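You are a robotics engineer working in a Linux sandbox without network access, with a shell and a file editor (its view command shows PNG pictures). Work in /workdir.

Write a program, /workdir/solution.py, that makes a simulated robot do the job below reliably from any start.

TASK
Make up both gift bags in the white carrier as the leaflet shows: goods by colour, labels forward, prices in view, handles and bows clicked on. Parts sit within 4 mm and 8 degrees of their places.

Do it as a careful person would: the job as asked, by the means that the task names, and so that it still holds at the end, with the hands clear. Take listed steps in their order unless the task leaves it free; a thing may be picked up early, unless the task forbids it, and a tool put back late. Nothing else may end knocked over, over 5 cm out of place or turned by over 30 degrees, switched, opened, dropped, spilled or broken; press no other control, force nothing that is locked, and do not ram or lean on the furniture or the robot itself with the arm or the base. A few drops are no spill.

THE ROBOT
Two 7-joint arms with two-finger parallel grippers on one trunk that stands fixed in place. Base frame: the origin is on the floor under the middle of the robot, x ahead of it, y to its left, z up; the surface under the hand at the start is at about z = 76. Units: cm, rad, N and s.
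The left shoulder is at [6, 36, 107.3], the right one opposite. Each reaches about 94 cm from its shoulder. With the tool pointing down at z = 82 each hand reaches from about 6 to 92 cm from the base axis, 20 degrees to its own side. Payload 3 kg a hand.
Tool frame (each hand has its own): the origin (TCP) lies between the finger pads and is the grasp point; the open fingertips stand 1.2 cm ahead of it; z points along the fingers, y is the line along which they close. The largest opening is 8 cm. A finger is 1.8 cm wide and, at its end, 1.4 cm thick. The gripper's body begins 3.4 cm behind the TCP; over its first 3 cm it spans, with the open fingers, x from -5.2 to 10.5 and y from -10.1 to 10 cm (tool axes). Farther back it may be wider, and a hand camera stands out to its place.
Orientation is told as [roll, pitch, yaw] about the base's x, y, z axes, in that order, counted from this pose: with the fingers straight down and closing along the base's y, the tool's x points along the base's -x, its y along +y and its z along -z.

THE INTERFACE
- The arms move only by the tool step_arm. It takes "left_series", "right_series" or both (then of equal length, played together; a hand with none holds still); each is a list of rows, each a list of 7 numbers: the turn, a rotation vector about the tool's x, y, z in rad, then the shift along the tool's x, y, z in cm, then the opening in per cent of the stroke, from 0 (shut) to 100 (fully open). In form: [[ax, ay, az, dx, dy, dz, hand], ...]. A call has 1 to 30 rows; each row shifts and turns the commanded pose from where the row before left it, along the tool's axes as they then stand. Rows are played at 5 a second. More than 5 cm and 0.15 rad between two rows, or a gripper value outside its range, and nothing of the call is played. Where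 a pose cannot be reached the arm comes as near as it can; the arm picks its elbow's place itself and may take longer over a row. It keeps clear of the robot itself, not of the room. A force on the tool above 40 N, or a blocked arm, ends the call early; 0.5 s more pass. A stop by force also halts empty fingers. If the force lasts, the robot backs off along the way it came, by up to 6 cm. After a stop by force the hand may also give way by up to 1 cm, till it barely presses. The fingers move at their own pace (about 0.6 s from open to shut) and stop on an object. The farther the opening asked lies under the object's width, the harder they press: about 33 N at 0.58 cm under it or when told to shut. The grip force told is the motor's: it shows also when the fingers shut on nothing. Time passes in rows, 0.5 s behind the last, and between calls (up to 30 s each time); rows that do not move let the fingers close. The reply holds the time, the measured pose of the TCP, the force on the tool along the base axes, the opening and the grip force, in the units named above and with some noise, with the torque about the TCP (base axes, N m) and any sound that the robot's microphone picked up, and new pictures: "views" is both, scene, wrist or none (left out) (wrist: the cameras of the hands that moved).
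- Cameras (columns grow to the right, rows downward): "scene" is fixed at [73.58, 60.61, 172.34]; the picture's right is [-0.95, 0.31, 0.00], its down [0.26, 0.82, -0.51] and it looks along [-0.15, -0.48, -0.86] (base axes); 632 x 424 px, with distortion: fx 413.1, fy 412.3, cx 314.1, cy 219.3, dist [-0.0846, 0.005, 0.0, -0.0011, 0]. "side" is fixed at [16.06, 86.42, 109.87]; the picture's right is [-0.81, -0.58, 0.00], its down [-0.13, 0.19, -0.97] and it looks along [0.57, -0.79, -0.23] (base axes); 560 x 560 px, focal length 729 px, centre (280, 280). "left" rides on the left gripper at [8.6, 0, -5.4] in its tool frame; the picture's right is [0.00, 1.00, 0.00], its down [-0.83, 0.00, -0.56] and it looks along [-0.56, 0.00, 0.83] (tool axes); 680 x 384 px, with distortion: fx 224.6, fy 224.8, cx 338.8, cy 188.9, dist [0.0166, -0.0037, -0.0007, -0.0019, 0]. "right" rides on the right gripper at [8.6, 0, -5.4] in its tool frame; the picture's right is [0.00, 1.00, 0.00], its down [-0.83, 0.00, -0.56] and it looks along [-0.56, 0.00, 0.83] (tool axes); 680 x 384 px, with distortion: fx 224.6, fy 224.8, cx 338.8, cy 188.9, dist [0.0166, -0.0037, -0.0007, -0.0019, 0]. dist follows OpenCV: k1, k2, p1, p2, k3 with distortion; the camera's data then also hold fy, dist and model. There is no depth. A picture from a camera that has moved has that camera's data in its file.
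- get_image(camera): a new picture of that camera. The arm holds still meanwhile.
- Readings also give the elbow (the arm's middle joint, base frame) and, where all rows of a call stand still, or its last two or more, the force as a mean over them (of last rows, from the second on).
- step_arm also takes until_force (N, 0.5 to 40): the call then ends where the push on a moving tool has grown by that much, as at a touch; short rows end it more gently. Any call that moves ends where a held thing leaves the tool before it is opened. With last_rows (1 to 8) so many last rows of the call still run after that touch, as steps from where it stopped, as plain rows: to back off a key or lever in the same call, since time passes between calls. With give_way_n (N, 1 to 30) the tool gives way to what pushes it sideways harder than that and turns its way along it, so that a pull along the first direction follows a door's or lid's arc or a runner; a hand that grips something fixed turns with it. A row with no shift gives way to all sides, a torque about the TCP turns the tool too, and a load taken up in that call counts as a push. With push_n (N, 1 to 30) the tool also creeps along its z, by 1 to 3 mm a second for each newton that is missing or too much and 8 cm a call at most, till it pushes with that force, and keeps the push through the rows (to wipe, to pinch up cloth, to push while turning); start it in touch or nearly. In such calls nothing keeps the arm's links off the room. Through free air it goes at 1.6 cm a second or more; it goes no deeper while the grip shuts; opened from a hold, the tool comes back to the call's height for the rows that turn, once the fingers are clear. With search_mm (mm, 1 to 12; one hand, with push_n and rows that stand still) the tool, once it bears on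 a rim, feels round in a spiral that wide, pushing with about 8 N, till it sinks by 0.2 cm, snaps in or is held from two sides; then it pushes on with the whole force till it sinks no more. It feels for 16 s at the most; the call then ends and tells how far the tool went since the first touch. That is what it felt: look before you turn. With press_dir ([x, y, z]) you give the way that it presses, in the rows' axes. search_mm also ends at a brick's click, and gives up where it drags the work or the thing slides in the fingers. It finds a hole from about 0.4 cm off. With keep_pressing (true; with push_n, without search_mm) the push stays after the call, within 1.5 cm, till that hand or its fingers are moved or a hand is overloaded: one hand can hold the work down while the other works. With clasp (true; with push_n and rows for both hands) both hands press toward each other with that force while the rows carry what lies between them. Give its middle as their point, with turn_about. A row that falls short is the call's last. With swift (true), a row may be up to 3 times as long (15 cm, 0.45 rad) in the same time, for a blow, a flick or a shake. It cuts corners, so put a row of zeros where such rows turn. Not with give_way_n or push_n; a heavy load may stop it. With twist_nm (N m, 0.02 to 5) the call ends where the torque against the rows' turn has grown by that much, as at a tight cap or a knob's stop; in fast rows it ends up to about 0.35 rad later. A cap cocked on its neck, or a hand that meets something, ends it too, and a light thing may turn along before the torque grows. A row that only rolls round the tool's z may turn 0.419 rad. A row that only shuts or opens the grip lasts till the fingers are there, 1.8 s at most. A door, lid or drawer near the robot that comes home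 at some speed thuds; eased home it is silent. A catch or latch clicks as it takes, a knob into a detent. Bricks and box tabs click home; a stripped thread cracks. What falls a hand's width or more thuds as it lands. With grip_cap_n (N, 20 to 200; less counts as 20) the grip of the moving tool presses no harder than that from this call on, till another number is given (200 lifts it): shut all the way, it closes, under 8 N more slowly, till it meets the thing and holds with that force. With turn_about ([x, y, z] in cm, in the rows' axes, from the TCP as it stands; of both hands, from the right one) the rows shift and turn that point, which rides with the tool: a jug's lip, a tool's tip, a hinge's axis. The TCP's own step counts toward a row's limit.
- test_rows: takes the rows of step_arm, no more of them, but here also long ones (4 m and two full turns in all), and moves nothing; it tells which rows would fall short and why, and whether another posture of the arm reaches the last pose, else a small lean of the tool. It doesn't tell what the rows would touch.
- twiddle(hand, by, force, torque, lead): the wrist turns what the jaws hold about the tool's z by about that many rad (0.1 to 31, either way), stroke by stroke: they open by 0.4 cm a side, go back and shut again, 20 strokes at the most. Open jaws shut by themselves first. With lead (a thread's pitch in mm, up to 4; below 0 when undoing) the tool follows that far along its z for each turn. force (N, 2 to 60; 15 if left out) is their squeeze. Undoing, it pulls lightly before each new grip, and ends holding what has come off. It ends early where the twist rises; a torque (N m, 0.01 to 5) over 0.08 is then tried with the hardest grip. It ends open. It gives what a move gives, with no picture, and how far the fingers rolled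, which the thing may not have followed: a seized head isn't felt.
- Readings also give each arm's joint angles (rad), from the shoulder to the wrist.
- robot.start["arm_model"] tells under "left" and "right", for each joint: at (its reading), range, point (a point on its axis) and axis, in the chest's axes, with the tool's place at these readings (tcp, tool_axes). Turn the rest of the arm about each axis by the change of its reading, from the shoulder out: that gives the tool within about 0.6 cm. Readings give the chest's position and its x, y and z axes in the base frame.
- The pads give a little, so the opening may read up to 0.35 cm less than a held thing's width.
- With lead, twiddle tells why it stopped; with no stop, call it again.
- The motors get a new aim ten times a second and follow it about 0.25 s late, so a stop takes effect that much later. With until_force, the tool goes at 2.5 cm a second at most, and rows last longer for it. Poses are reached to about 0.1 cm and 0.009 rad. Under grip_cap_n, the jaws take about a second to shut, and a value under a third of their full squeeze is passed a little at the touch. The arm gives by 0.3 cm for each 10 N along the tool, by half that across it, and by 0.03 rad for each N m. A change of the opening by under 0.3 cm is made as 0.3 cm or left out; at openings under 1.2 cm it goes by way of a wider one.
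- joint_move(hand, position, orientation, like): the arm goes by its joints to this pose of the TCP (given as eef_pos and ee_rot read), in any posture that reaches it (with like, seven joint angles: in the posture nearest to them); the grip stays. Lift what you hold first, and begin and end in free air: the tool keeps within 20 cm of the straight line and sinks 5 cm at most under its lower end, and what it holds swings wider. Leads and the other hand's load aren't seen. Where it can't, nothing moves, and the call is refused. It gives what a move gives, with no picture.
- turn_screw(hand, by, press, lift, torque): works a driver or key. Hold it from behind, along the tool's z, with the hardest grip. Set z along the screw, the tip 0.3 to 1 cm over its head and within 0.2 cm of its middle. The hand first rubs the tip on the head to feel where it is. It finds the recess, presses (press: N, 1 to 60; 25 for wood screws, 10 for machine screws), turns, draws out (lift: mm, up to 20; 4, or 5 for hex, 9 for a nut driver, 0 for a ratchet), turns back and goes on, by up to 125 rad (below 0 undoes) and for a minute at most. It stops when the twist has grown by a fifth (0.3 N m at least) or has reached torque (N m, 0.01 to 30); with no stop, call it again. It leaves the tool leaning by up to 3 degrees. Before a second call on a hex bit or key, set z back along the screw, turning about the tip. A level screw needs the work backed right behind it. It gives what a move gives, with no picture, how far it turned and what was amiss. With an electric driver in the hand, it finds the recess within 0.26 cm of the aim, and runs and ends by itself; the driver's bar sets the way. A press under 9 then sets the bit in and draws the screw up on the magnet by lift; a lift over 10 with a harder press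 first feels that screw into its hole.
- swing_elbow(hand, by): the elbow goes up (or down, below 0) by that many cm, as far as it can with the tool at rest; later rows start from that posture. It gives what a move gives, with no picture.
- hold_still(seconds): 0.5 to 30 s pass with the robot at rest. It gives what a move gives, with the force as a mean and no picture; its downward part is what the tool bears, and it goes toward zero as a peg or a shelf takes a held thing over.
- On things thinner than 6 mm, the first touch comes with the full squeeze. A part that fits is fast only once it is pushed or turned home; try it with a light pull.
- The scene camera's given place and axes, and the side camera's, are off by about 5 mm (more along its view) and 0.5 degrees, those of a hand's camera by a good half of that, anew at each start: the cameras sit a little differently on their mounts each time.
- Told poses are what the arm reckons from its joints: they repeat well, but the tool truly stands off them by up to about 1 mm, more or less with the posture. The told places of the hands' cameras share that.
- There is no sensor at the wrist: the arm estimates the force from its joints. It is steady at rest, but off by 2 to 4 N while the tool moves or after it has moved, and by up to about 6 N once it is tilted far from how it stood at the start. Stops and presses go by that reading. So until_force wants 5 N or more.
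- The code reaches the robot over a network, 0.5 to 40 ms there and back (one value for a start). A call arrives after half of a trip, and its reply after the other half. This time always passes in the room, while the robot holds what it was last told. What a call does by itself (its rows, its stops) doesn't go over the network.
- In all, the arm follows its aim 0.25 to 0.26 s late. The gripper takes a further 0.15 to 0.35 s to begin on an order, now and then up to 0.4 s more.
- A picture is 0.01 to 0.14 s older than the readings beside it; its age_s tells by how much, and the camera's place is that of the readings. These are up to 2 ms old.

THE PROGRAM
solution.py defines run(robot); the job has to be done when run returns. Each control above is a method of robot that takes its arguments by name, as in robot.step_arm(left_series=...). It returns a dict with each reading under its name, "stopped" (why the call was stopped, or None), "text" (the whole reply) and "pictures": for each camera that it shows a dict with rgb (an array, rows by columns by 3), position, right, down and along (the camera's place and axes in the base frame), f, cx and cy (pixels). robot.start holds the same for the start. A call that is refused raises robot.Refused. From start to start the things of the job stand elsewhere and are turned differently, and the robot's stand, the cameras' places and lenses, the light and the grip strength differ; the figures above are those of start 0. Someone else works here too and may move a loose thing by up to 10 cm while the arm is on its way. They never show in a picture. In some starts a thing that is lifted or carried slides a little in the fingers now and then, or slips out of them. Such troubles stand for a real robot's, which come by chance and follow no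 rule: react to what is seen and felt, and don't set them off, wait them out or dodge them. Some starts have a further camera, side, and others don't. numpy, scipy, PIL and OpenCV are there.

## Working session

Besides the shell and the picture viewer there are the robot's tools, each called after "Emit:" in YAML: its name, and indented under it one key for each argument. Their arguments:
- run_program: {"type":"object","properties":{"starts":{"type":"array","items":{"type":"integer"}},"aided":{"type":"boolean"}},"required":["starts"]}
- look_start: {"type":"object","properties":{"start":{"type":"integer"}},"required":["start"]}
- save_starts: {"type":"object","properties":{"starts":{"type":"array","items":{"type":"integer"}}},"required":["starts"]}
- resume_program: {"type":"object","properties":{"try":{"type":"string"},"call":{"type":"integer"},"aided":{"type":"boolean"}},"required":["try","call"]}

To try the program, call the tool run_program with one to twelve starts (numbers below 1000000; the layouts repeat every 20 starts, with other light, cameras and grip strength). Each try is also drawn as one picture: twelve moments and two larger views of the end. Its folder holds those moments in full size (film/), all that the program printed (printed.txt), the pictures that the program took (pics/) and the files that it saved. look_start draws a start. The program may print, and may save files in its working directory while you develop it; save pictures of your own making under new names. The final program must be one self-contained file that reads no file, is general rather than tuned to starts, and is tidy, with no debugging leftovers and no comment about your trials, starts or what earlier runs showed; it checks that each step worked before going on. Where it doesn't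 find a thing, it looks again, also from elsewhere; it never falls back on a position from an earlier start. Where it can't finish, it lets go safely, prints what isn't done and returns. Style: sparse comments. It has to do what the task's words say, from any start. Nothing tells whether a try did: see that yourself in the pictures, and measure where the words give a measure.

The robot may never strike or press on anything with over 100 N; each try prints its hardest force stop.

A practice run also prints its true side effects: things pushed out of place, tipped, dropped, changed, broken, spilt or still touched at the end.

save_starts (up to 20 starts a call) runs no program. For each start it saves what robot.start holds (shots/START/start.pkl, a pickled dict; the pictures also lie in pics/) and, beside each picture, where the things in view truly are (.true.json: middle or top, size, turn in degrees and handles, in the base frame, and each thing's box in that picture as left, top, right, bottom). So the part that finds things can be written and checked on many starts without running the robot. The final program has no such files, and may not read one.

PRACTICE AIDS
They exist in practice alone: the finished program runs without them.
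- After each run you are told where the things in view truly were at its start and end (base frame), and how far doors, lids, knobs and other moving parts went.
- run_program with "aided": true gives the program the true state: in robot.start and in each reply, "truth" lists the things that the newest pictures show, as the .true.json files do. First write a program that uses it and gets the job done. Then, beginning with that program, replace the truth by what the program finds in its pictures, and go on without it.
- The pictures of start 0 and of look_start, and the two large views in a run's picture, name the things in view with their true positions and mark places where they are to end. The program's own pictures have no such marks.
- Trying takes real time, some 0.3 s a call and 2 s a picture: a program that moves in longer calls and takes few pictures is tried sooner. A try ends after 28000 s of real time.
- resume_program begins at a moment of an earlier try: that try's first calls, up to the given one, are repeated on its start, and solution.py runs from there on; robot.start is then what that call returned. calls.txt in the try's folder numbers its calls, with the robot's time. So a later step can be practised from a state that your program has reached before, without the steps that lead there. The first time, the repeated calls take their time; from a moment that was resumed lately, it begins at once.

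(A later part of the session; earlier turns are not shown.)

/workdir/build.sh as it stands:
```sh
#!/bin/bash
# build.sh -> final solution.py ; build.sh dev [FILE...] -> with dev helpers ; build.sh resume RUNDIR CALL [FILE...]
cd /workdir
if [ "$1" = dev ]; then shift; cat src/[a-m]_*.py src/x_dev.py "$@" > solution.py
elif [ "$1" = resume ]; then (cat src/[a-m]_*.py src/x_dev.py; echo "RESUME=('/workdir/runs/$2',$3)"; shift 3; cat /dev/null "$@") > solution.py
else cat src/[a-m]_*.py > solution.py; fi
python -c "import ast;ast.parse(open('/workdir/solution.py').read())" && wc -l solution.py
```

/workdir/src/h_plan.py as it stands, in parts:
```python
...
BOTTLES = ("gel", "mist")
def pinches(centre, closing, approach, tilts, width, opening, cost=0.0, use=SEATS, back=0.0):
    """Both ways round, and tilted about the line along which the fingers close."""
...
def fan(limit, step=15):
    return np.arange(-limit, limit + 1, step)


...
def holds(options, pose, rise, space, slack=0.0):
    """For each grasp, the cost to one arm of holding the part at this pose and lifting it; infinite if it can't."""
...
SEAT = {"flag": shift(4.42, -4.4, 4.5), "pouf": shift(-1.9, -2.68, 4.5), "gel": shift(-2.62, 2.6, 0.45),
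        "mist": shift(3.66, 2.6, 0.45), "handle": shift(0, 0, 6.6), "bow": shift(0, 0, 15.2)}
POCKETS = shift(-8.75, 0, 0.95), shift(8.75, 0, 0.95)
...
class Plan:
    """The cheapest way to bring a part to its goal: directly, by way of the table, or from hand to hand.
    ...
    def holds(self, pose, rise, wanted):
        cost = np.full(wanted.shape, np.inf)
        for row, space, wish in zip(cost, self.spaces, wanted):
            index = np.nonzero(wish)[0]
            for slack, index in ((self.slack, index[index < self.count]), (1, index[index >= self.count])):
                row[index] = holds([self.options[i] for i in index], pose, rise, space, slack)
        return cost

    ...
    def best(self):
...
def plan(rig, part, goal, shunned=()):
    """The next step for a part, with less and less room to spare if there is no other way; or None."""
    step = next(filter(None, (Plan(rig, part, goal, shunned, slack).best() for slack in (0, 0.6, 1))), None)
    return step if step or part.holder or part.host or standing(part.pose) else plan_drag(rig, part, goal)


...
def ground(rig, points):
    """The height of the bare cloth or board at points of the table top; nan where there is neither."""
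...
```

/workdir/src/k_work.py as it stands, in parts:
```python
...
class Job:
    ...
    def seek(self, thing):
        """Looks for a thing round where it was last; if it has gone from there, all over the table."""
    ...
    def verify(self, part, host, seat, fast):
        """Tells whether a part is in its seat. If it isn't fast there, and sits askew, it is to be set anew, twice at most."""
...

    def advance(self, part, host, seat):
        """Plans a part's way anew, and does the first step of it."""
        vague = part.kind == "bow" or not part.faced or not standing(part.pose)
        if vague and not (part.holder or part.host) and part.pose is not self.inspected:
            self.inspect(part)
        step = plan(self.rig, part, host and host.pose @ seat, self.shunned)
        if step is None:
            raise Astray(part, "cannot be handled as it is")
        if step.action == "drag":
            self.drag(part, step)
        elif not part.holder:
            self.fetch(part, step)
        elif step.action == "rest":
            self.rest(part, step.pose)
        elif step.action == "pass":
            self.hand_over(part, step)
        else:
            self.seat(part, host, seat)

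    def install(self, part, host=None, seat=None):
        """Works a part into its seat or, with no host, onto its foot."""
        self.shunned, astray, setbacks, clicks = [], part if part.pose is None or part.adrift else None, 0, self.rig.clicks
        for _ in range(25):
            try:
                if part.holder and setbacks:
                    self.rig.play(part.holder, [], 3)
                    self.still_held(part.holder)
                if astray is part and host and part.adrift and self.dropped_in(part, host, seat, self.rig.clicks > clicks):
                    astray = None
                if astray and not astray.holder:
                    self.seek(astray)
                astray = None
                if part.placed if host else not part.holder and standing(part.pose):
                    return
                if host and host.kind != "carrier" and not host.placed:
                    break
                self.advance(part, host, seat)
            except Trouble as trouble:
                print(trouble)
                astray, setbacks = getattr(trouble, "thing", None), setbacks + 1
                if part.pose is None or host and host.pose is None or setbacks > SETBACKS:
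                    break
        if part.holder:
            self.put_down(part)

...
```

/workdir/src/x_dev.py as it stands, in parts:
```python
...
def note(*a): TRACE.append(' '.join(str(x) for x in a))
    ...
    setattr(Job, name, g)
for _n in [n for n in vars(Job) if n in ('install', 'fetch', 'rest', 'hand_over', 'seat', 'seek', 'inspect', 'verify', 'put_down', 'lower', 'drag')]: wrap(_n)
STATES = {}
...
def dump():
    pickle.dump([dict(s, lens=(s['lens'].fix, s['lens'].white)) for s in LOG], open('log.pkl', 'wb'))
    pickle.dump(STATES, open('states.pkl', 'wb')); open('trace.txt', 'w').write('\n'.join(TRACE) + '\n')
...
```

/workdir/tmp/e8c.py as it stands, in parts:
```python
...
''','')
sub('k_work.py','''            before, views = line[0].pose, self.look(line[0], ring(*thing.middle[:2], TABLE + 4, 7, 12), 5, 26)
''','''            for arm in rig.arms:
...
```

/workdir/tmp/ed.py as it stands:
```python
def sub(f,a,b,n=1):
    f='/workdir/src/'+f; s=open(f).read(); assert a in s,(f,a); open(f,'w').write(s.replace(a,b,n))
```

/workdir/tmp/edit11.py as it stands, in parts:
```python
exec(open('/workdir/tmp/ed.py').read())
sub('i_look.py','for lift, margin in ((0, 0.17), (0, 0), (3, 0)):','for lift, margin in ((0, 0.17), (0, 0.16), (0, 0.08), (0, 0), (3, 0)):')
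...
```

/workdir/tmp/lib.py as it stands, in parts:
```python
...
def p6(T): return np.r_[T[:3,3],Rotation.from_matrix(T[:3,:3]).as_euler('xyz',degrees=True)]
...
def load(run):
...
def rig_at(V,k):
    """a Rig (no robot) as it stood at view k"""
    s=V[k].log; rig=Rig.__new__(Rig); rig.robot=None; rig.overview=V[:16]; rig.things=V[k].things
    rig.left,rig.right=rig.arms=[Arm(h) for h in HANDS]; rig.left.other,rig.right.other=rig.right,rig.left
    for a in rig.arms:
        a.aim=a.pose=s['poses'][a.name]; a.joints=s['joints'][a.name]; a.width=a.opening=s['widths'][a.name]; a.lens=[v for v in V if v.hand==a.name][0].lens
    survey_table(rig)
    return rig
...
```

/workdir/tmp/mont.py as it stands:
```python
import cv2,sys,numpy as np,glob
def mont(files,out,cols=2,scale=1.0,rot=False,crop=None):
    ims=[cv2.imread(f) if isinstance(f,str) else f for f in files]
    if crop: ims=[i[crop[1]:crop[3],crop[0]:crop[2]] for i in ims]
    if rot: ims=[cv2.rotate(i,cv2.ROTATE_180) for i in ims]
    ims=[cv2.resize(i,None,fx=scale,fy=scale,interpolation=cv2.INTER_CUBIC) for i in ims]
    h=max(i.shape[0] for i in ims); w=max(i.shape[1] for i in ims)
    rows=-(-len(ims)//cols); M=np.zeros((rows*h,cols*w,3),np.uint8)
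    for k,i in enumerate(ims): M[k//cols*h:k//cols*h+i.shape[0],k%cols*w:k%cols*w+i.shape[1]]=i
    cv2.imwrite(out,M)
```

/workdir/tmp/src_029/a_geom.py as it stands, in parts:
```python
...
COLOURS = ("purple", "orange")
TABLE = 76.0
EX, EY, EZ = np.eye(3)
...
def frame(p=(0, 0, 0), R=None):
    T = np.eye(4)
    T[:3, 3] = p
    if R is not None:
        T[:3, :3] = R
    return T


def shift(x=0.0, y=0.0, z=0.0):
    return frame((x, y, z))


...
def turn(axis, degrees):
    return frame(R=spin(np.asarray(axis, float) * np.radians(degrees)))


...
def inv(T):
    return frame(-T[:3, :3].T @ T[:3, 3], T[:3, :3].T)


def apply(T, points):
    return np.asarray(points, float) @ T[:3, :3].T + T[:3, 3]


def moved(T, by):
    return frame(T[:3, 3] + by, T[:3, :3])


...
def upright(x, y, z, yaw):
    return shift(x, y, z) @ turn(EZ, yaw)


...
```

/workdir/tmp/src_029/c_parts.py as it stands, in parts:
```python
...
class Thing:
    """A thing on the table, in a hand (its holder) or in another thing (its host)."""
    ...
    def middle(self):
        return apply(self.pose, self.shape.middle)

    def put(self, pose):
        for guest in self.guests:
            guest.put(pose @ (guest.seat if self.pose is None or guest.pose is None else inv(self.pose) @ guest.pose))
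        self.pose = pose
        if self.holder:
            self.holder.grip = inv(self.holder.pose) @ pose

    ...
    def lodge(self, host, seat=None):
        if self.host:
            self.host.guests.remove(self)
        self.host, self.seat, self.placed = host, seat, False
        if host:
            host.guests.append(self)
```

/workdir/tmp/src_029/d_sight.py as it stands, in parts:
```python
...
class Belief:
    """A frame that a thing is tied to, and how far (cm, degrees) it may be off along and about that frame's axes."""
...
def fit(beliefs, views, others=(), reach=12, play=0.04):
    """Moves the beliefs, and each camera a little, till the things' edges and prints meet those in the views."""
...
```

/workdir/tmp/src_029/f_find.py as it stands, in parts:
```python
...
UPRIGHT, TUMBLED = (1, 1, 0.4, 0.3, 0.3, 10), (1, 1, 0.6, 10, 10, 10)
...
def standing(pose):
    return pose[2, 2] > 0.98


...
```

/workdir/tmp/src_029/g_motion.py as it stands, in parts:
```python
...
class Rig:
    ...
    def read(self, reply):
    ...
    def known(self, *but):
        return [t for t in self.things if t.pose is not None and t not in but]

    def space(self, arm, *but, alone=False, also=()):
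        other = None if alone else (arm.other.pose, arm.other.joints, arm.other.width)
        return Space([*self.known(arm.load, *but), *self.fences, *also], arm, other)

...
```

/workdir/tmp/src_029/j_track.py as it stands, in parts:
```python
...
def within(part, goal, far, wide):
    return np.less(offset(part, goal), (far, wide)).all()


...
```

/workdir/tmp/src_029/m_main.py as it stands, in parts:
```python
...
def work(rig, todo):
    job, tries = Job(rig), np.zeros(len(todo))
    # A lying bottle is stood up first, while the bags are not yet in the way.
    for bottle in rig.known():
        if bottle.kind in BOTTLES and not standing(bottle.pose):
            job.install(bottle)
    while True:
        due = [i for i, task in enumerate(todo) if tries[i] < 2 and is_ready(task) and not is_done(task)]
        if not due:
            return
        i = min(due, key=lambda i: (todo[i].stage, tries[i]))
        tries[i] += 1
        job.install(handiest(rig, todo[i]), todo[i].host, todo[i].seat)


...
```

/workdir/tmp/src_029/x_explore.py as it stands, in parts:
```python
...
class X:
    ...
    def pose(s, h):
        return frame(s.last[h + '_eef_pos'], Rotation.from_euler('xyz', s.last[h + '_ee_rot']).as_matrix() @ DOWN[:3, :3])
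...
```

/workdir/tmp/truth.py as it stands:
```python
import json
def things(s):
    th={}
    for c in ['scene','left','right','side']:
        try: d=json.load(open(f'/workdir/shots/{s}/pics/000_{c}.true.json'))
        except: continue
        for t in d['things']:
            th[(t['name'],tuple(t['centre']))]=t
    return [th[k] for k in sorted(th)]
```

View /workdir/tmp/m.png

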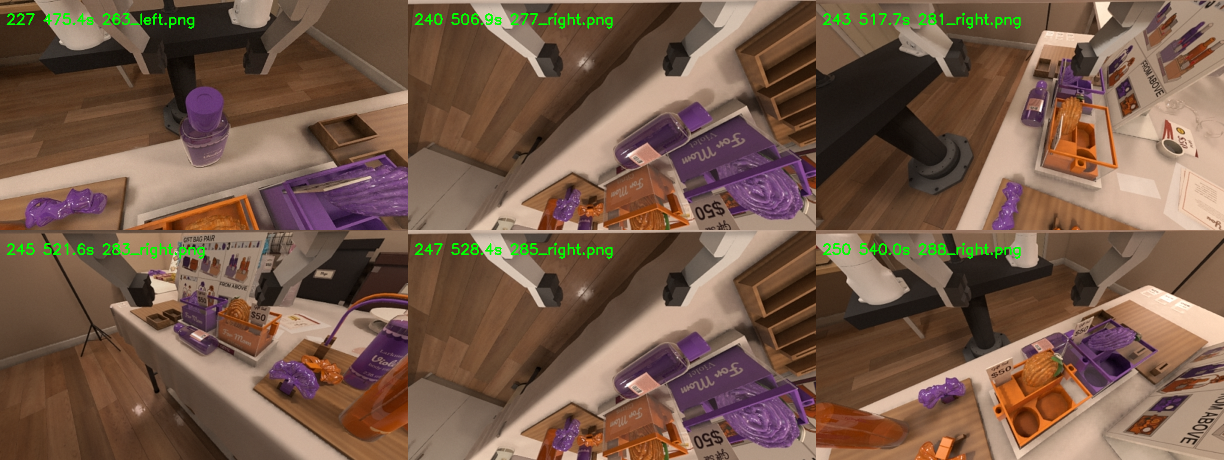

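```bash
cd /workdir && cat > tmp/e.py <<'EOF'
exec(open('/workdir/tmp/ed.py').read())
sub('k_work.py','''    def advance(self, part, host, seat):
''','''    def jolted(self, bottle):
        """Looks at the loose goods next to a bottle that has toppled; tells whether any have to be set anew."""
        near = [t for t in self.rig.known() if t.placed and t.kind in ("flag", "pouf")
                and np.linalg.norm((t.middle - bottle.middle)[:2]) < 20]
        for part in near:
            part.adrift = not self.verify(part, part.host, part.seat, False)
        return not all(part.placed for part in near)

    def advance(self, part, host, seat):
''')
sub('k_work.py','''                if astray and not astray.holder:
                    self.seek(astray)
''','''                if astray and not astray.holder:
                    fell = astray.adrift and astray.kind in BOTTLES
                    self.seek(astray)
                    if fell and not standing(astray.pose) and self.jolted(astray):
                        break
''')
sub('m_main.py','tries[i] < 2','tries[i] < 3')
sub('x_dev.py',"'lower', 'drag')","'lower', 'drag', 'jolted')")
EOF
python tmp/e.py; cat > src/x_adopt.py <<'EOF'

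# start in the middle of the job: what stands in its seat counts as placed
_work = work
def work(rig, todo):
    flags = [t for t in rig.things if t.kind == 'flag']
    for task in todo:
        goal = task.host.pose @ task.seat if task.host.pose is not None else None
        if task.parts[0].kind == 'flag': p = flags.pop(); p.pose = goal
        else: p = task.parts[0]
        if p.kind == 'pouf' and ADOPT_POUFS: p.pose = goal; p.faced = True
        if p.pose is not None and goal is not None and within(p, goal, 2, 181):
            if not within(p, goal, 2, 30): p.pose = goal
            p.lodge(task.host, task.seat); p.placed = p.faced = True; note('adopted', p.name)
    for t in rig.things:
        if t.name in ADRIFT: t.adrift = True; t.pose = t.pose if t.pose is not None else None
    _work(rig, [t for t in todo if t.stage <= LAST])
ADOPT_POUFS, ADRIFT, LAST = True, ('purple gel',), 3
EOF
./build.sh dev src/x_adopt.py; sed -n '236,240p' runs/029_start192/calls.txt
```

```text
2507 solution.py
236 489.8 s step_arm
237 496.1 s step_arm
238 503.4 s step_arm
239 506.9 s step_arm
240 506.9 s get_image
```

Emit:
resume_program:
  try: "029_start192"
  call: 238
  aided: true

```text
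start 192: the program ran to its end; ended at 1719 s after 436 calls; force stops 0; side effects: none; picture: runs/030_start192/film.png
truly, at the start (base frame, cm): white bag carrier middle [77.4, 4.4, 77.2], turned -90.0 degrees; purple gift tote middle [82.4, 42.7, 81.5], turned -90.0 degrees; violet shower gel middle [66.8, -37.6, 85.3], turned -94.0 degrees; violet body mist middle [81.1, -29.7, 86.5], turned -91.0 degrees; purple rose pouf middle [66.1, 27.7, 81.4], turned -90.0 degrees; price flag middle [80.7, 27.0, 81.5], turned -90.0 degrees; orange gift tote middle [68.6, 42.7, 81.5], turned -90.0 degrees; citrus shower gel middle [75.0, -38.1, 85.3], turned -94.0 degrees; citrus body mist middle [69.3, -30.5, 86.5], turned -3.0 degrees; orange rose pouf middle [73.7, 27.7, 81.4], turned -90.0 degrees; price flag middle [86.2, 27.0, 81.5], turned -90.0 degrees; purple tote handle middle [85.4, -29.3, 85.0], turned -94.0 degrees; purple clip bow middle [67.9, -20.0, 80.9], turned -94.0 degrees; orange tote handle middle [90.9, -29.7, 85.0], turned -94.0 degrees; orange clip bow middle [78.0, -23.4, 78.8], turned 48.0 degrees; bag board middle [75.5, 36.5, 77.5], turned -90.0 degrees
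truly, at the end (base frame, cm): white bag carrier middle [77.4, 4.4, 77.2], turned -90.0 degrees; purple gift tote middle [77.5, 13.3, 81.7], turned -90.0 degrees; violet shower gel middle [67.5, 7.8, 78.2], turned 180.0 degrees; violet body mist middle [81.1, -29.7, 86.5], turned -91.0 degrees; purple rose pouf middle [76.1, 15.1, 85.6], turned -88.0 degrees; price flag middle [73.1, -8.9, 86.2], turned -91.0 degrees; orange gift tote middle [77.5, -4.5, 81.7], turned -90.0 degrees; citrus shower gel middle [75.0, -38.1, 85.3], turned -94.0 degrees; citrus body mist middle [69.3, -30.5, 86.5], turned -3.0 degrees; orange rose pouf middle [75.0, -2.5, 86.1], turned -92.0 degrees; price flag middle [72.8, 8.9, 86.2], turned -90.0 degrees; purple tote handle middle [85.4, -29.3, 85.0], turned -94.0 degrees; purple clip bow middle [67.9, -20.0, 80.9], turned -94.0 degrees; orange tote handle middle [90.9, -29.7, 85.0], turned -94.0 degrees; orange clip bow middle [78.0, -23.4, 78.8], turned 48.0 degrees; water glass middle [65.0, -58.3, 81.3], turned -90.0 degrees
the orange tote cannot be handled as it is
the orange tote cannot be handled as it is
the orange tote cannot be handled as it is
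the orange tote cannot be handled as it is
the orange tote cannot be handled as it is
the purple tote cannot be handled as it is
the purple tote cannot be handled as it is
the purple tote cannot be handled as it is
the purple tote cannot be handled as it is
the purple tote cannot be handled as it is
the orange tote cannot be handled as it is
the orange tote cannot be handled as it is
the orange tote cannot be handled as it is
the orange tote cannot be handled as it is
the orange tote cannot be handled as it is
the purple tote cannot be handled as it is
the purple tote cannot be handled as it is
the purple tote cannot be handled as it is
the purple tote cannot be handled as it is
the purple tote cannot be handled as it is
the orange tote cannot be handled as it is
the orange tote cannot be handled as it is
the orange tote cannot be handled as it is
the orange tote cannot be handled as it is
the orange tote cannot be handled as it is
the purple tote cannot be handled as it is
the purple tote cannot be handled as it is
the purple tote cannot be handled as it is
the purple tote cannot be handled as it is
the purple tote cannot be handled as it is
Not done: orange tote onto carrier, purple tote onto carrier, purple pouf onto purple tote, purple gel onto purple tote, orange gel onto orange tote, purple mist onto purple tote, orange mist onto orange tote, purple handle onto purple tote, orange handle onto orange tote, purple bow onto purple handle, orange bow onto orange handle
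real 1821s calls 436
```

```bash
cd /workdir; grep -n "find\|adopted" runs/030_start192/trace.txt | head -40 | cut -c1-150
```

```text
37:    find leaflet True s3.27 [88.44 24.81 75.95|-0.1 -0.2 -89.6]  
38:    find carrier False s0.01   
39:    find flag False s0.17   
40:    find flag False s0.17   
41:    find purple tote True s0.55 [77.55 13.26 76.93|0.0 -0.1 -90.1]  
42:    find orange tote False s0.40   
43:    find purple mist True s0.67 [81.10 -29.73 76.92|-0.2 -0.0 -91.1]  
44:    find orange mist True s0.64 [69.28 -30.76 76.93|-0.6 0.2 -5.6]  
45:    find purple gel True s0.81 [67.64 -0.68 78.11|90.0 1.4 180.0]  
46:    find orange gel True s0.64 [75.07 -38.14 76.86|0.2 -0.1 -91.9]  
47:    find purple pouf False s0.37   
48:    find orange pouf False s0.52   
49:    find purple handle True s0.63 [85.34 -29.39 76.80|-0.0 -0.1 -93.7]  
50:    find orange handle False s0.48   
51:    find purple bow True s0.65 [68.22 -20.11 77.41|4.1 1.1 -94.5]  
52:    find orange bow True s0.61 [75.59 -21.06 79.58|104.3 5.6 49.1]  
53:    find carrier False s0.00   
54:    find flag False s0.17   
55:    find flag False s0.17   
56:    find orange tote False s0.41   
57:    find purple pouf False s0.77   
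58:    find orange pouf False s0.43   
59:    find orange handle False s0.48   
60:    find carrier False s0.00   
61:    find flag False s0.17   
62:    find flag False s0.17   
63:    find orange tote False s0.41   
64:    find purple pouf True s0.77 [91.02 28.45 77.51|-0.1 0.1 -118.5] unfaced 
65:    find orange pouf False s0.43   
66:    find orange handle True s0.48 [90.81 -29.79 76.80|-0.2 -0.4 -93.8]  
67:    find carrier False s0.00   
68:    find flag False s0.17   
69:    find flag False s0.17   
70:    find orange tote True s0.41 [77.57 -4.51 76.90|-0.1 -0.2 -90.1]  
71:    find orange pouf False s0.43   
106:    find carrier True s3.10 [70.59 -25.19 75.77|-0.0 0.4 -93.5]  err [ -6.81 -29.6   -0.23] yaw -3.5 tilt 0.4/0
107:    find flag False s0.39   
108:    find flag False s0.39   
109:    find orange pouf False s0.37   
110:adopted flag
```

```bash
cd /workdir && cat > src/x_adopt.py <<'EOF'

# start in the middle of the job: totes, flags and poufs count as placed
_work, _find2, STOCK = work, find, [True]
def find(thing, views, others, *a, **k):
    if STOCK[0] and thing.kind in ('carrier', 'tote', 'flag', 'pouf'):
        C = upright(*CARRIER)
        tote = C @ POCKETS[COLOURS.index(thing.colour) if thing.colour else sum(t.kind == 'flag' for t in others)]
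        thing.put(C if thing.kind == 'carrier' else tote if thing.kind == 'tote' else tote @ SEAT[thing.kind])
        return True
    return _find2(thing, views, others, *a, **k)
def work(rig, todo):
    STOCK[0] = False
    rig.things.remove([t for t in rig.things if t.kind == 'tray'][0])
    for task in todo:
        for p in task.parts:
            if p.pose is not None and task.host.pose is not None and within(p, task.host.pose @ task.seat, 2, 181):
                p.lodge(task.host, task.seat); p.placed = p.faced = True; note('adopted', p.name)
    for t in rig.things:
        if t.name in ADRIFT: t.adrift = True
    _work(rig, [t for t in todo if t.stage < 3 or t.parts[0].name in ONLY])
CARRIER, ADRIFT, ONLY = (77.45, 4.4, 76, -90), ('purple gel',), ('purple gel',)
EOF
./build.sh dev src/x_adopt.py
```

```text
2511 solution.py
```

Emit:
resume_program:
  try: "029_start192"
  call: 238
  aided: true

```text
start 192: the program ran to its end; ended at 1962 s after 513 calls; force stops 0; side effects: none; picture: runs/031_start192/film.png
truly, at the start (base frame, cm): white bag carrier middle [77.4, 4.4, 77.2], turned -90.0 degrees; purple gift tote middle [82.4, 42.7, 81.5], turned -90.0 degrees; violet shower gel middle [66.8, -37.6, 85.3], turned -94.0 degrees; violet body mist middle [81.1, -29.7, 86.5], turned -91.0 degrees; purple rose pouf middle [66.1, 27.7, 81.4], turned -90.0 degrees; price flag middle [80.7, 27.0, 81.5], turned -90.0 degrees; orange gift tote middle [68.6, 42.7, 81.5], turned -90.0 degrees; citrus shower gel middle [75.0, -38.1, 85.3], turned -94.0 degrees; citrus body mist middle [69.3, -30.5, 86.5], turned -3.0 degrees; orange rose pouf middle [73.7, 27.7, 81.4], turned -90.0 degrees; price flag middle [86.2, 27.0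, 81.5], turned -90.0 degrees; purple tote handle middle [85.4, -29.3, 85.0], turned -94.0 degrees; purple clip bow middle [67.9, -20.0, 80.9], turned -94.0 degrees; orange tote handle middle [90.9, -29.7, 85.0], turned -94.0 degrees; orange clip bow middle [78.0, -23.4, 78.8], turned 48.0 degrees; bag board middle [75.5, 36.5, 77.5], turned -90.0 degrees
truly, at the end (base frame, cm): white bag carrier middle [77.4, 4.4, 77.2], turned -90.0 degrees; purple gift tote middle [77.5, 13.3, 81.7], turned -90.0 degrees; violet shower gel middle [67.5, 7.8, 78.2], turned 180.0 degrees; violet body mist middle [81.1, -29.7, 86.5], turned -91.0 degrees; purple rose pouf middle [76.1, 15.1, 85.6], turned -88.0 degrees; price flag middle [73.1, -8.9, 86.2], turned -91.0 degrees; orange gift tote middle [77.5, -4.5, 81.7], turned -90.0 degrees; citrus shower gel middle [75.0, -38.1, 85.3], turned -94.0 degrees; citrus body mist middle [69.3, -30.5, 86.5], turned -3.0 degrees; orange rose pouf middle [75.0, -2.5, 86.1], turned -92.0 degrees; price flag middle [72.8, 8.9, 86.2], turned -90.0 degrees; purple tote handle middle [85.4, -29.3, 85.0], turned -94.0 degrees; purple clip bow middle [67.9, -20.0, 80.9], turned -94.0 degrees; orange tote handle middle [90.9, -29.7, 85.0], turned -94.0 degrees; orange clip bow middle [78.0, -23.4, 78.8], turned 48.0 degrees; water glass middle [65.0, -58.3, 81.3], turned -90.0 degrees
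the purple pouf was not found
the purple pouf was not found
the purple pouf was not found
the purple gel cannot be handled as it is
the purple gel cannot be handled as it is
the purple gel cannot be handled as it is
the purple gel cannot be handled as it is
the purple gel cannot be handled as it is
the purple gel cannot be handled as it is
the purple gel cannot be handled as it is
the purple gel cannot be handled as it is
the purple gel cannot be handled as it is
the purple gel cannot be handled as it is
the purple gel cannot be handled as it is
the purple gel cannot be handled as it is
the purple gel cannot be handled as it is
the purple gel cannot be handled as it is
the purple gel cannot be handled as it is
Not done: purple pouf onto purple tote, purple gel onto purple tote, orange gel onto orange tote, purple mist onto purple tote, orange mist onto orange tote, purple handle onto purple tote, orange handle onto orange tote, purple bow onto purple handle, orange bow onto orange handle
real 1619s calls 513
```

```bash
cd /workdir; grep -v " view \|  #" runs/031_start192/trace.txt | sed -n '30,85p' | cut -c1-190
```

```text
    fit [32, 35, 30, 36, 33, 31, 26, 16] orange bow s0.64/0.64 n747 d [0.02 -0.04 0.02|0.0 0.2 -0.1] err [ 0.13  0.01 -0.13] yaw 0.9 tilt 103.9/101 
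 purple gel jolted
 flag verify
    fit [37, 38] flag s0.94/0.89/0.94 n194 d [-0.01 -0.02 0.06|5.0 -1.6 -2.3] err [ 0.24 -0.17  0.03] yaw -2.4 tilt 5.5/4 
    fit [37, 38] purple tote s0.68/0.69/0.68 n416 d [0.00 0.07 -0.03|-0.2 0.0 0.2] err [ 0.05 -0.18 -0.06] yaw 0.2 tilt 0.1/0 
 flag verify
    fit [39, 40] flag s0.89/0.89/0.89 n182 d [0.11 0.10 0.05|-0.8 0.3 -1.3] err [0.04 0.01 0.04] yaw -0.3 tilt 0.7/0 
    fit [39, 40] orange tote s0.53/0.54/0.53 n382 d [0.10 0.09 -0.01|-0.1 0.0 -0.3] err [ 0.05  0.03 -0.  ] yaw -0.4 tilt 0.1/0 
 purple pouf verify
    fit [41, 42] purple pouf s0.29/0.42/0.50/0.50 n43 d [4.22 -2.44 0.43|-0.4 -3.2 -6.3] err [-3.67 -4.32  0.84] yaw -8.1 tilt 3.2/37 
    fit [41, 42] purple tote s0.66/0.68/0.66 n305 d [0.01 -0.00 -0.00|0.0 0.1 -0.6] err [ 0.06 -0.19 -0.06] yaw -0.4 tilt 0.1/0 
    fit [41, 42, 43, 44, 45] purple pouf s0.28/0.26/0.28 n43 d [-0.21 0.01 0.10|-0.2 0.0 -0.2] err [-1.22  0.12  0.5 ] yaw -2.1 tilt 0.2/37 LOST
    fit [41, 42, 43, 44, 45] purple tote s0.70/0.68/0.70 n1845 d [-0.20 -0.01 0.09|-0.2 0.0 -0.2] err [0.05 0.02 0.04] yaw -0.1 tilt 0.2/0 
 orange pouf verify
    fit [46, 47] orange pouf s0.79/0.83/0.79 n43 d [-0.06 0.19 -0.03|-1.1 -0.1 1.5] err [ 0.08 -0.   -0.08] yaw 3.1 tilt 1.1/0 
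    fit [46, 47] orange tote s0.56/0.55/0.56 n299 d [-0.02 -0.04 -0.00|-0.2 0.0 -0.0] err [ 0.02  0.05 -0.01] yaw -0.4 tilt 0.2/0 
 = purple gel None False real 251s
PURPLE POUF INSTALL
checkpoint 96
 purple pouf verify
    fit [48, 49] purple pouf s0.22/0.43/0.38/0.38 n35 d [0.06 0.08 0.01|-0.0 -0.0 -0.1] err [-1.16  0.06  0.5 ] yaw -2.1 tilt 0.0/37 LOST
    fit [48, 49] purple tote s0.70/0.65/0.70 n822 d [0.07 0.08 0.01|-0.0 -0.0 -0.1] err [ 0.11 -0.05  0.05] yaw -0.1 tilt 0.0/0 
    fit [48, 49, 50, 51, 52] purple pouf s0.30/0.36/0.30 n58 d [-0.02 0.02 0.02|-0.1 -0.1 0.0] err [-1.22  0.14  0.51] yaw -2.0 tilt 0.1/37 LOST
    fit [48, 49, 50, 51, 52] purple tote s0.70/0.69/0.70 n2114 d [-0.01 0.01 0.02|-0.1 -0.1 0.0] err [0.04 0.04 0.06] yaw -0.0 tilt 0.1/0 
 purple pouf seek
    fit [54, 61, 57, 53, 60, 56, 55, 71] leaflet s0.98/0.98 n612 d [-0.02 -0.03 0.02|0.0 -0.1 -0.0]  
    fit [53, 56, 62, 54, 71, 57, 63, 64] carrier s0.75/0.75 n3249 d [-0.02 -0.02 0.00|-0.1 0.0 0.1] err [ 0.07 -0.01 -0.01] yaw 0.0 tilt 0.2/0 
    fit [69, 67, 73, 68, 66, 70, 71, 53] purple mist s0.78/0.79 n1454 d [-0.02 -0.01 0.01|-0.0 -0.0 0.2] err [ 0.04 -0.07  0.11] yaw -0.5 tilt 0.2/0 
    fit [69, 67, 73, 71, 68, 66, 70, 56] orange mist s0.64/0.64 n1132 d [-0.01 -0.02 -0.02|-0.1 -0.1 -0.5] err [ 0.04 -0.22  0.09] yaw -2.9 tilt 0.4/0 
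    fit [53, 55, 62, 63, 54, 56, 64, 71] purple gel s0.72/0.71 n1060 d [-0.09 -0.00 -0.01|-0.5 0.6 -1.6] err [ 0.18  0.02 -0.02] yaw 0.4 tilt 89.9/90 
    fit [67, 66, 71, 68, 69, 70, 73, 56] orange gel s0.64/0.63 n1048 d [0.03 -0.03 -0.01|-0.2 -0.2 -0.3] err [ 0.07 -0.07  0.02] yaw 1.9 tilt 0.2/0 
    find purple pouf False s0.80   err [-1.24  0.13  0.51] yaw -2.0 tilt 0.0/37
    fit [69, 70, 66, 68, 53, 64, 56, 67] purple handle s0.71/0.71 n1135 d [-0.03 0.05 -0.01|-0.2 0.2 0.0] err [-0.03 -0.12 -0.01] yaw 0.3 tilt 0.2/0 
    fit [70, 66, 68, 64, 69, 56, 60, 73] orange handle s0.51/0.52 n708 d [-0.00 -0.01 -0.02|-0.1 -0.0 -0.0] err [-0.05 -0.06 -0.06] yaw -0.1 tilt 0.4/0 
    fit [69, 72, 71, 70, 68, 73, 67, 63] purple bow s0.67/0.67 n726 d [-0.01 0.01 -0.02|0.7 0.6 0.0] err [ 0.07 -0.22 -0.04] yaw -0.5 tilt 3.7/0 
    fit [69, 72, 67, 73, 70, 68, 63, 57] orange bow s0.65/0.64 n746 d [-0.03 0.01 -0.02|0.3 -0.5 0.2] err [ 0.1   0.01 -0.11] yaw 0.4 tilt 104.1/101 
   !! seek Trouble the purple pouf was not found
 = purple pouf None False real 363s
PURPLE POUF INSTALL
checkpoint 151
 purple pouf seek
    find purple pouf False s1.00   
   !! seek Trouble the purple pouf was not found
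 = purple pouf None False real 421s
PURPLE POUF INSTALL
checkpoint 185
 purple pouf seek
    find purple pouf False s1.00   
   !! seek Trouble the purple pouf was not found
 = purple pouf None False real 476s
PURPLE GEL INSTALL
checkpoint 219
 purple gel inspect
    find purple gel True s0.68 [67.55 -0.64 78.19|89.9 1.7 179.8]  err [0.07 0.06 0.  ] yaw -0.2 tilt 89.9/90
   plan took 13s
 purple gel seek
```

```bash
cd /workdir && sed -n 20,70p tmp/lib.py; cat tmp/vw.py
```

```text
        for u in (v.project(P)+.5)*z-.5: cv2.circle(im,(int(round(u[0]*8)),int(round(u[1]*8))),6,[(0,255,0),(255,255,0),(0,0,255)][min(k,1)],-1,cv2.LINE_AA,3)
        if k==0: U=v.project(apply(T,sh.corners))*z
    if crop:
        lo,hi=np.clip(U.min(0),0,v.size*z),np.clip(U.max(0),0,v.size*z); c=(lo+hi)/2; r=int(max((hi-lo).max()/2*1.15,40))
        im=cv2.getRectSubPix(im,(2*r,2*r),(float(c[0]),float(c[1])))
        im=cv2.resize(im,(size or 480,)*2,interpolation=cv2.INTER_AREA if 2*r>(size or 480) else cv2.INTER_CUBIC)
    if v.pose[2,1]>-0.05: im=cv2.rotate(im,cv2.ROTATE_180)
    if text: cv2.putText(im,text,(5,16),0,0.5,(0,0,0),3); cv2.putText(im,text,(5,16),0,0.5,(0,255,255),1)
    return im
def rect(v,T,plane,lim,ppc=40,grid=1,label=''):
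    ax,val=plane; u=np.arange(lim[0],lim[1],1/ppc); w=np.arange(lim[3],lim[2],-1/ppc); U,V=np.meshgrid(u,w)
    P=np.stack({'z':[U,V,0*U+val],'y':[U,0*U+val,V],'x':[0*U+val,U,V]}[ax],-1)
    px=v.project(apply(T,P)).astype(np.float32)
    o=bright(cv2.remap(v.raw,px[...,0],px[...,1],cv2.INTER_CUBIC))[...,::-1].copy()
    for a in np.arange(np.ceil(lim[0]),lim[1],grid):
        for b in np.arange(np.ceil(lim[2]),lim[3],grid):
            cv2.drawMarker(o,(int(round((a-lim[0])*ppc)),int(round((lim[3]-b)*ppc))),(0,255,0) if a and b else (255,255,0),cv2.MARKER_CROSS,5,1)
        cv2.putText(o,'%g'%a,(int((a-lim[0])*ppc)-5,12),0,0.4,(255,0,0),1)
    for b in np.arange(np.ceil(lim[2]),lim[3],grid): cv2.putText(o,'%g'%b,(0,int((lim[3]-b)*ppc)+4),0,0.4,(255,0,0),1)
    cv2.putText(o,label+' %s=%g'%plane,(25,30),0,0.55,(0,0,0),2)
    return o
def p6(T): return np.r_[T[:3,3],Rotation.from_matrix(T[:3,:3]).as_euler('xyz',degrees=True)]
from truth import things as _things
NAMES={'gift tote':'tote','rose pouf':'pouf','shower gel':'gel','body mist':'mist','tote handle':'handle','clip bow':'bow','price flag':'flag','bag carrier':'carrier','bag leaflet':'leaflet'}
def from_truth(ts):
    out=[]
    for t in ts:
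        k=[v for n,v in NAMES.items() if n in t['name']]
        if not k: continue
        k=k[0]; c={'purple':'purple','violet':'purple','orange':'orange','citrus':'orange'}.get(t['name'].split()[0])
        if k=='leaflet': continue
        T=upright(*t['centre'],t['yaw'])@turn(EX,t['tilt'] if k!='flag' else -t['tilt'])@shift(0,0,-t['size'][2]/2)
        out.append(Thing(k,c,T))
    return out
OFFS={0:(0,0),1:(0,0),2:(5,5),3:(5,5),4:(0,0),5:(-5,-5),6:(0,10),7:(5,0),8:(5,5),9:(0,0),10:(5,0),11:(0,5),12:(5,5),13:(0,5),14:(5,-10),15:(-5,5),16:(5,-10),17:(0,-5),18:(0,-10),19:(-5,10)}
def load(run):
    run=glob.glob('/workdir/runs/%03d_*'%run)[0] if isinstance(run,int) else run
    V=[]; lenses={}
    for k,s in enumerate(pickle.load(open(run+'/log.pkl','rb'))):
        h=s['hand']; o='left' if h=='right' else 'right'
        if h not in lenses: lenses[h]=Lens(); lenses[h].fix,lenses[h].white=s['lens']
        sc=[(fingers(round(s['widths'][h],1)),s['poses'][h]),(fingers(round(s['widths'][o],1)),s['poses'][o]),(PALM,s['poses'][o])]
        v=View(dict(s['pic'],rgb=cv2.imdecode(s['png'],1)),lenses[h],sc); v.tag,v.id,v.hand,v.log=s['tag'],k,h,s; del s['png']
        v.things=[Thing(*t) for t in s['things'] if t[0] in SHAPES]; V.append(v)
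    return V
def upr(v,txt=True):
    a=bright(v.raw[...,::-1]).copy()
    if v.pose[2,1]>-0.05: a=cv2.rotate(a,cv2.ROTATE_180)
    if txt: cv2.putText(a,f"{v.id} {v.hand[0]} {v.tag}",(10,20),0,0.7,(0,255,0),2)
    return a
def get(v,name): return [t for t in v.things if t.name==name][0]
exec(open('/workdir/tmp/lib.py').read())
# vw.py RUN START 'name' size cols ids...   (name '-' = whole pictures)
V=load('/workdir/runs/%03d_start%s'%(int(sys.argv[1]),sys.argv[2])); name=sys.argv[3]; ims=[]
for k in map(int,sys.argv[6:]):
    if name=='-': ims.append(cv2.resize(upr(V[k]),None,fx=float(sys.argv[4]),fy=float(sys.argv[4]),interpolation=cv2.INTER_AREA)); continue
    nxt=name.endswith('+'); t=get(V[min(len(V)-1,int(name.split('@')[1]))] if '@' in name else V[k],name.split('@')[0])
    ims.append(overlay(V[k],[(t.shape,t.pose)],3,size=int(sys.argv[4]),text=str(k)))
sheet(ims,int(sys.argv[5]))
```

```bash
cd /workdir && sed -n 70,95p tmp/lib.py; cat > tmp/t.py <<'EOF'
exec(open('tmp/lib.py').read())
V=load(31); v=V[50]
rig=rig_at(V,50) if False else None
pickle.dump([(t.kind,t.colour,t.pose) for t in v.things],open('tmp/w192.pkl','wb'))
print([(t.name,t.middle.round(1)) for t in v.things])
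EOF
python tmp/t.py
```

```text
def get(v,name): return [t for t in v.things if t.name==name][0]
def truths(V):
    seen={}
    for v in V:
        for t in v.log['truth'] or []: seen[t['name'],tuple(t['centre'])]=t
    return list(seen.values())
def rig_at(V,k):
    """a Rig (no robot) as it stood at view k"""
    s=V[k].log; rig=Rig.__new__(Rig); rig.robot=None; rig.overview=V[:16]; rig.things=V[k].things
    rig.left,rig.right=rig.arms=[Arm(h) for h in HANDS]; rig.left.other,rig.right.other=rig.right,rig.left
    for a in rig.arms:
        a.aim=a.pose=s['poses'][a.name]; a.joints=s['joints'][a.name]; a.width=a.opening=s['widths'][a.name]; a.lens=[v for v in V if v.hand==a.name][0].lens
    survey_table(rig)
    return rig
def hold(rig,arm,part): arm.load,part.holder=part,arm; part.put(part.pose)
def sheet(ims,cols,f='/workdir/tmp/o.png'):
    h=max(i.shape[0] for i in ims); w=max(i.shape[1] for i in ims); rows=-(-len(ims)//cols); S=np.zeros((rows*h,cols*w,3),np.uint8)
    for k,i in enumerate(ims): S[k//cols*h:k//cols*h+i.shape[0],k%cols*w:k%cols*w+i.shape[1]]=i
    cv2.imwrite(f,S)
[('leaflet', array([94.2, 24.9, 90.7])), ('carrier', array([77.5,  4.4, 77.2])), ('flag', array([73. ,  8.9, 86.3])), ('flag', array([73.1, -8.9, 86.2])), ('purple tote', array([77.5, 13.3, 81.7])), ('orange tote', array([77.5, -4.4, 81.7])), ('purple mist', array([ 81.1, -29.8,  86.6])), ('orange mist', array([ 69.4, -30.7,  86.6])), ('purple gel', array([67.6,  7.8, 78.2])), ('orange gel', array([ 75.1, -38.1,  85.3])), ('purple pouf', array([74.9, 15.4, 86.3])), ('orange pouf', array([75.1, -2.3, 86.2])), ('purple handle', array([ 85.3, -29.5,  85. ])), ('orange handle', array([ 90.9, -29.8,  85. ])), ('purple bow', array([ 68. , -20.2,  80.9])), ('orange bow', array([ 78.1, -23.4,  78.8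])), ('board', array([ 78.5, -29. ,  78.4]))]
```

```bash
cd /workdir && cat > tmp/t.py <<'EOF'
exec(open('tmp/lib.py').read())
V=load(31); rig=rig_at(V,50); by={t.name:t for t in rig.things}; part=by['purple gel']; goal=by['purple tote'].pose@SEAT['gel']
print('brink',rig.brink)
start, skin = part.pose, apply(part.pose, part.shape.skin)
spaces, top = [rig.space(arm, part, alone=True) for arm in rig.arms], skin[np.argmin(np.linalg.norm(skin - part.middle - 6 * EZ, axis=1))]
pads = [g._replace(frame=inv(start) @ g.frame) for a in range(0, 180, 30) for g in pinches(top, turn(EZ, a)[:3, 0], -EZ, fan(50, 25), 0, 0, back=1.2)]
touch = np.array([holds(pads, start, 4, space, 0.6) for space in spaces]); print(top,np.isfinite(touch).sum(1))
room = lambda move: spaces[0].room(moved(start, move + 0.4 * EZ), part.shape)
print('room0',room(np.zeros(3)))
for mv in [(-2,0),(-4,0),(-4,5),(-4,-5),(-4,10),(-4,-10),(-4,15),(-4,-15),(-4,-20),(-4,20),(-5,28),(-6,0)]:
    move=np.r_[mv,0.]; place=(part.middle+move)*(1,1,0)+TABLE*EZ
    part.pose=moved(start,move); P=Plan(rig,part,goal,(),0); st=P.best(); P1=Plan(rig,part,goal,(),1); s1=P1.best(); part.pose=start
    print(mv,place[:2].round(),ground(rig,place[None]),'room %.2f'%min(room(b) for b in np.linspace(move,0*move,12)),np.isfinite(P.now).sum(),st and st.action,np.isfinite(P1.now).sum(),s1 and s1.action)
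# pouf
p=by['purple pouf']; vs=V[48:53]; others=rig.known(p)
for a in (0,15,30,45):
    T=by['purple tote'].pose@SEAT['pouf']@shift(0,0,1.5)@turn(EX,-a)@shift(0,0,-1.5)
    b=Belief(p,frame(p.middle),TUMBLED,T); fit([b],vs,others,14); print(a,'%.2f'%b.score,b.support,apply(b.pose,(0,0,4.5)),p6(b.pose)[3:])
    q=Thing('pouf','purple',b.pose)
p.pose=b.pose; p.lodge(by['purple tote'],SEAT['pouf']); st=plan(rig,p,by['purple tote'].pose@SEAT['pouf']); print(st and (st.action,st.arm.name,st.cost,st.grasp.width,p6(st.grasp.frame)))
EOF
python tmp/t.py
```

```text
brink 59.0
[67.77  7.8  80.42] [3 4]
room0 0.05113079151802191
(-2, 0) [66.  8.] [nan] room 0.05 0 None 0 None
(-4, 0) [64.  8.] [76.] room 0.05 0 None 0 None
(-4, 5) [64. 13.] [76.] room 0.05 1 None 2 rest
(-4, -5) [64.  3.] [76.] room 0.05 0 None 0 None
(-4, 10) [64. 18.] [76.] room 0.05 8 None 17 rest
(-4, -10) [64. -2.] [76.] room 0.05 0 None 0 None
(-4, 15) [64. 23.] [76.] room 0.05 15 None 24 rest
(-4, -15) [64. -7.] [76.] room -0.10 0 None 0 None
(-4, -20) [ 64. -12.] [76.] room -0.40 0 None 3 None
(-4, 20) [64. 28.] [nan] room 0.05 26 None 39 rest
(-5, 28) [63. 36.] [76.] room 0.05 32 None 41 rest
(-6, 0) [62.  8.] [76.] room 0.05 7 None 64 rest
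0 0.43 74.77683726783138 [74.75 15.24 84.95] [ -13.71   -2.88 -116.57]
15 0.47 115.41345695205894 [75.42 15.28 85.8 ] [-24.99  -7.27 -72.01]
30 0.73 188.71943047040224 [76.11 15.11 85.62] [-38.11   0.05 -87.88]
45 0.57 147.78531885618975 [76.64 15.11 85.7 ] [-42.17  12.14 -87.86]
('rest', 'left', np.float64(12.72728521135302), 7, array([  0.  ,  -0.58,   5.19, 180.  ,  40.  , -90.  ]))
```

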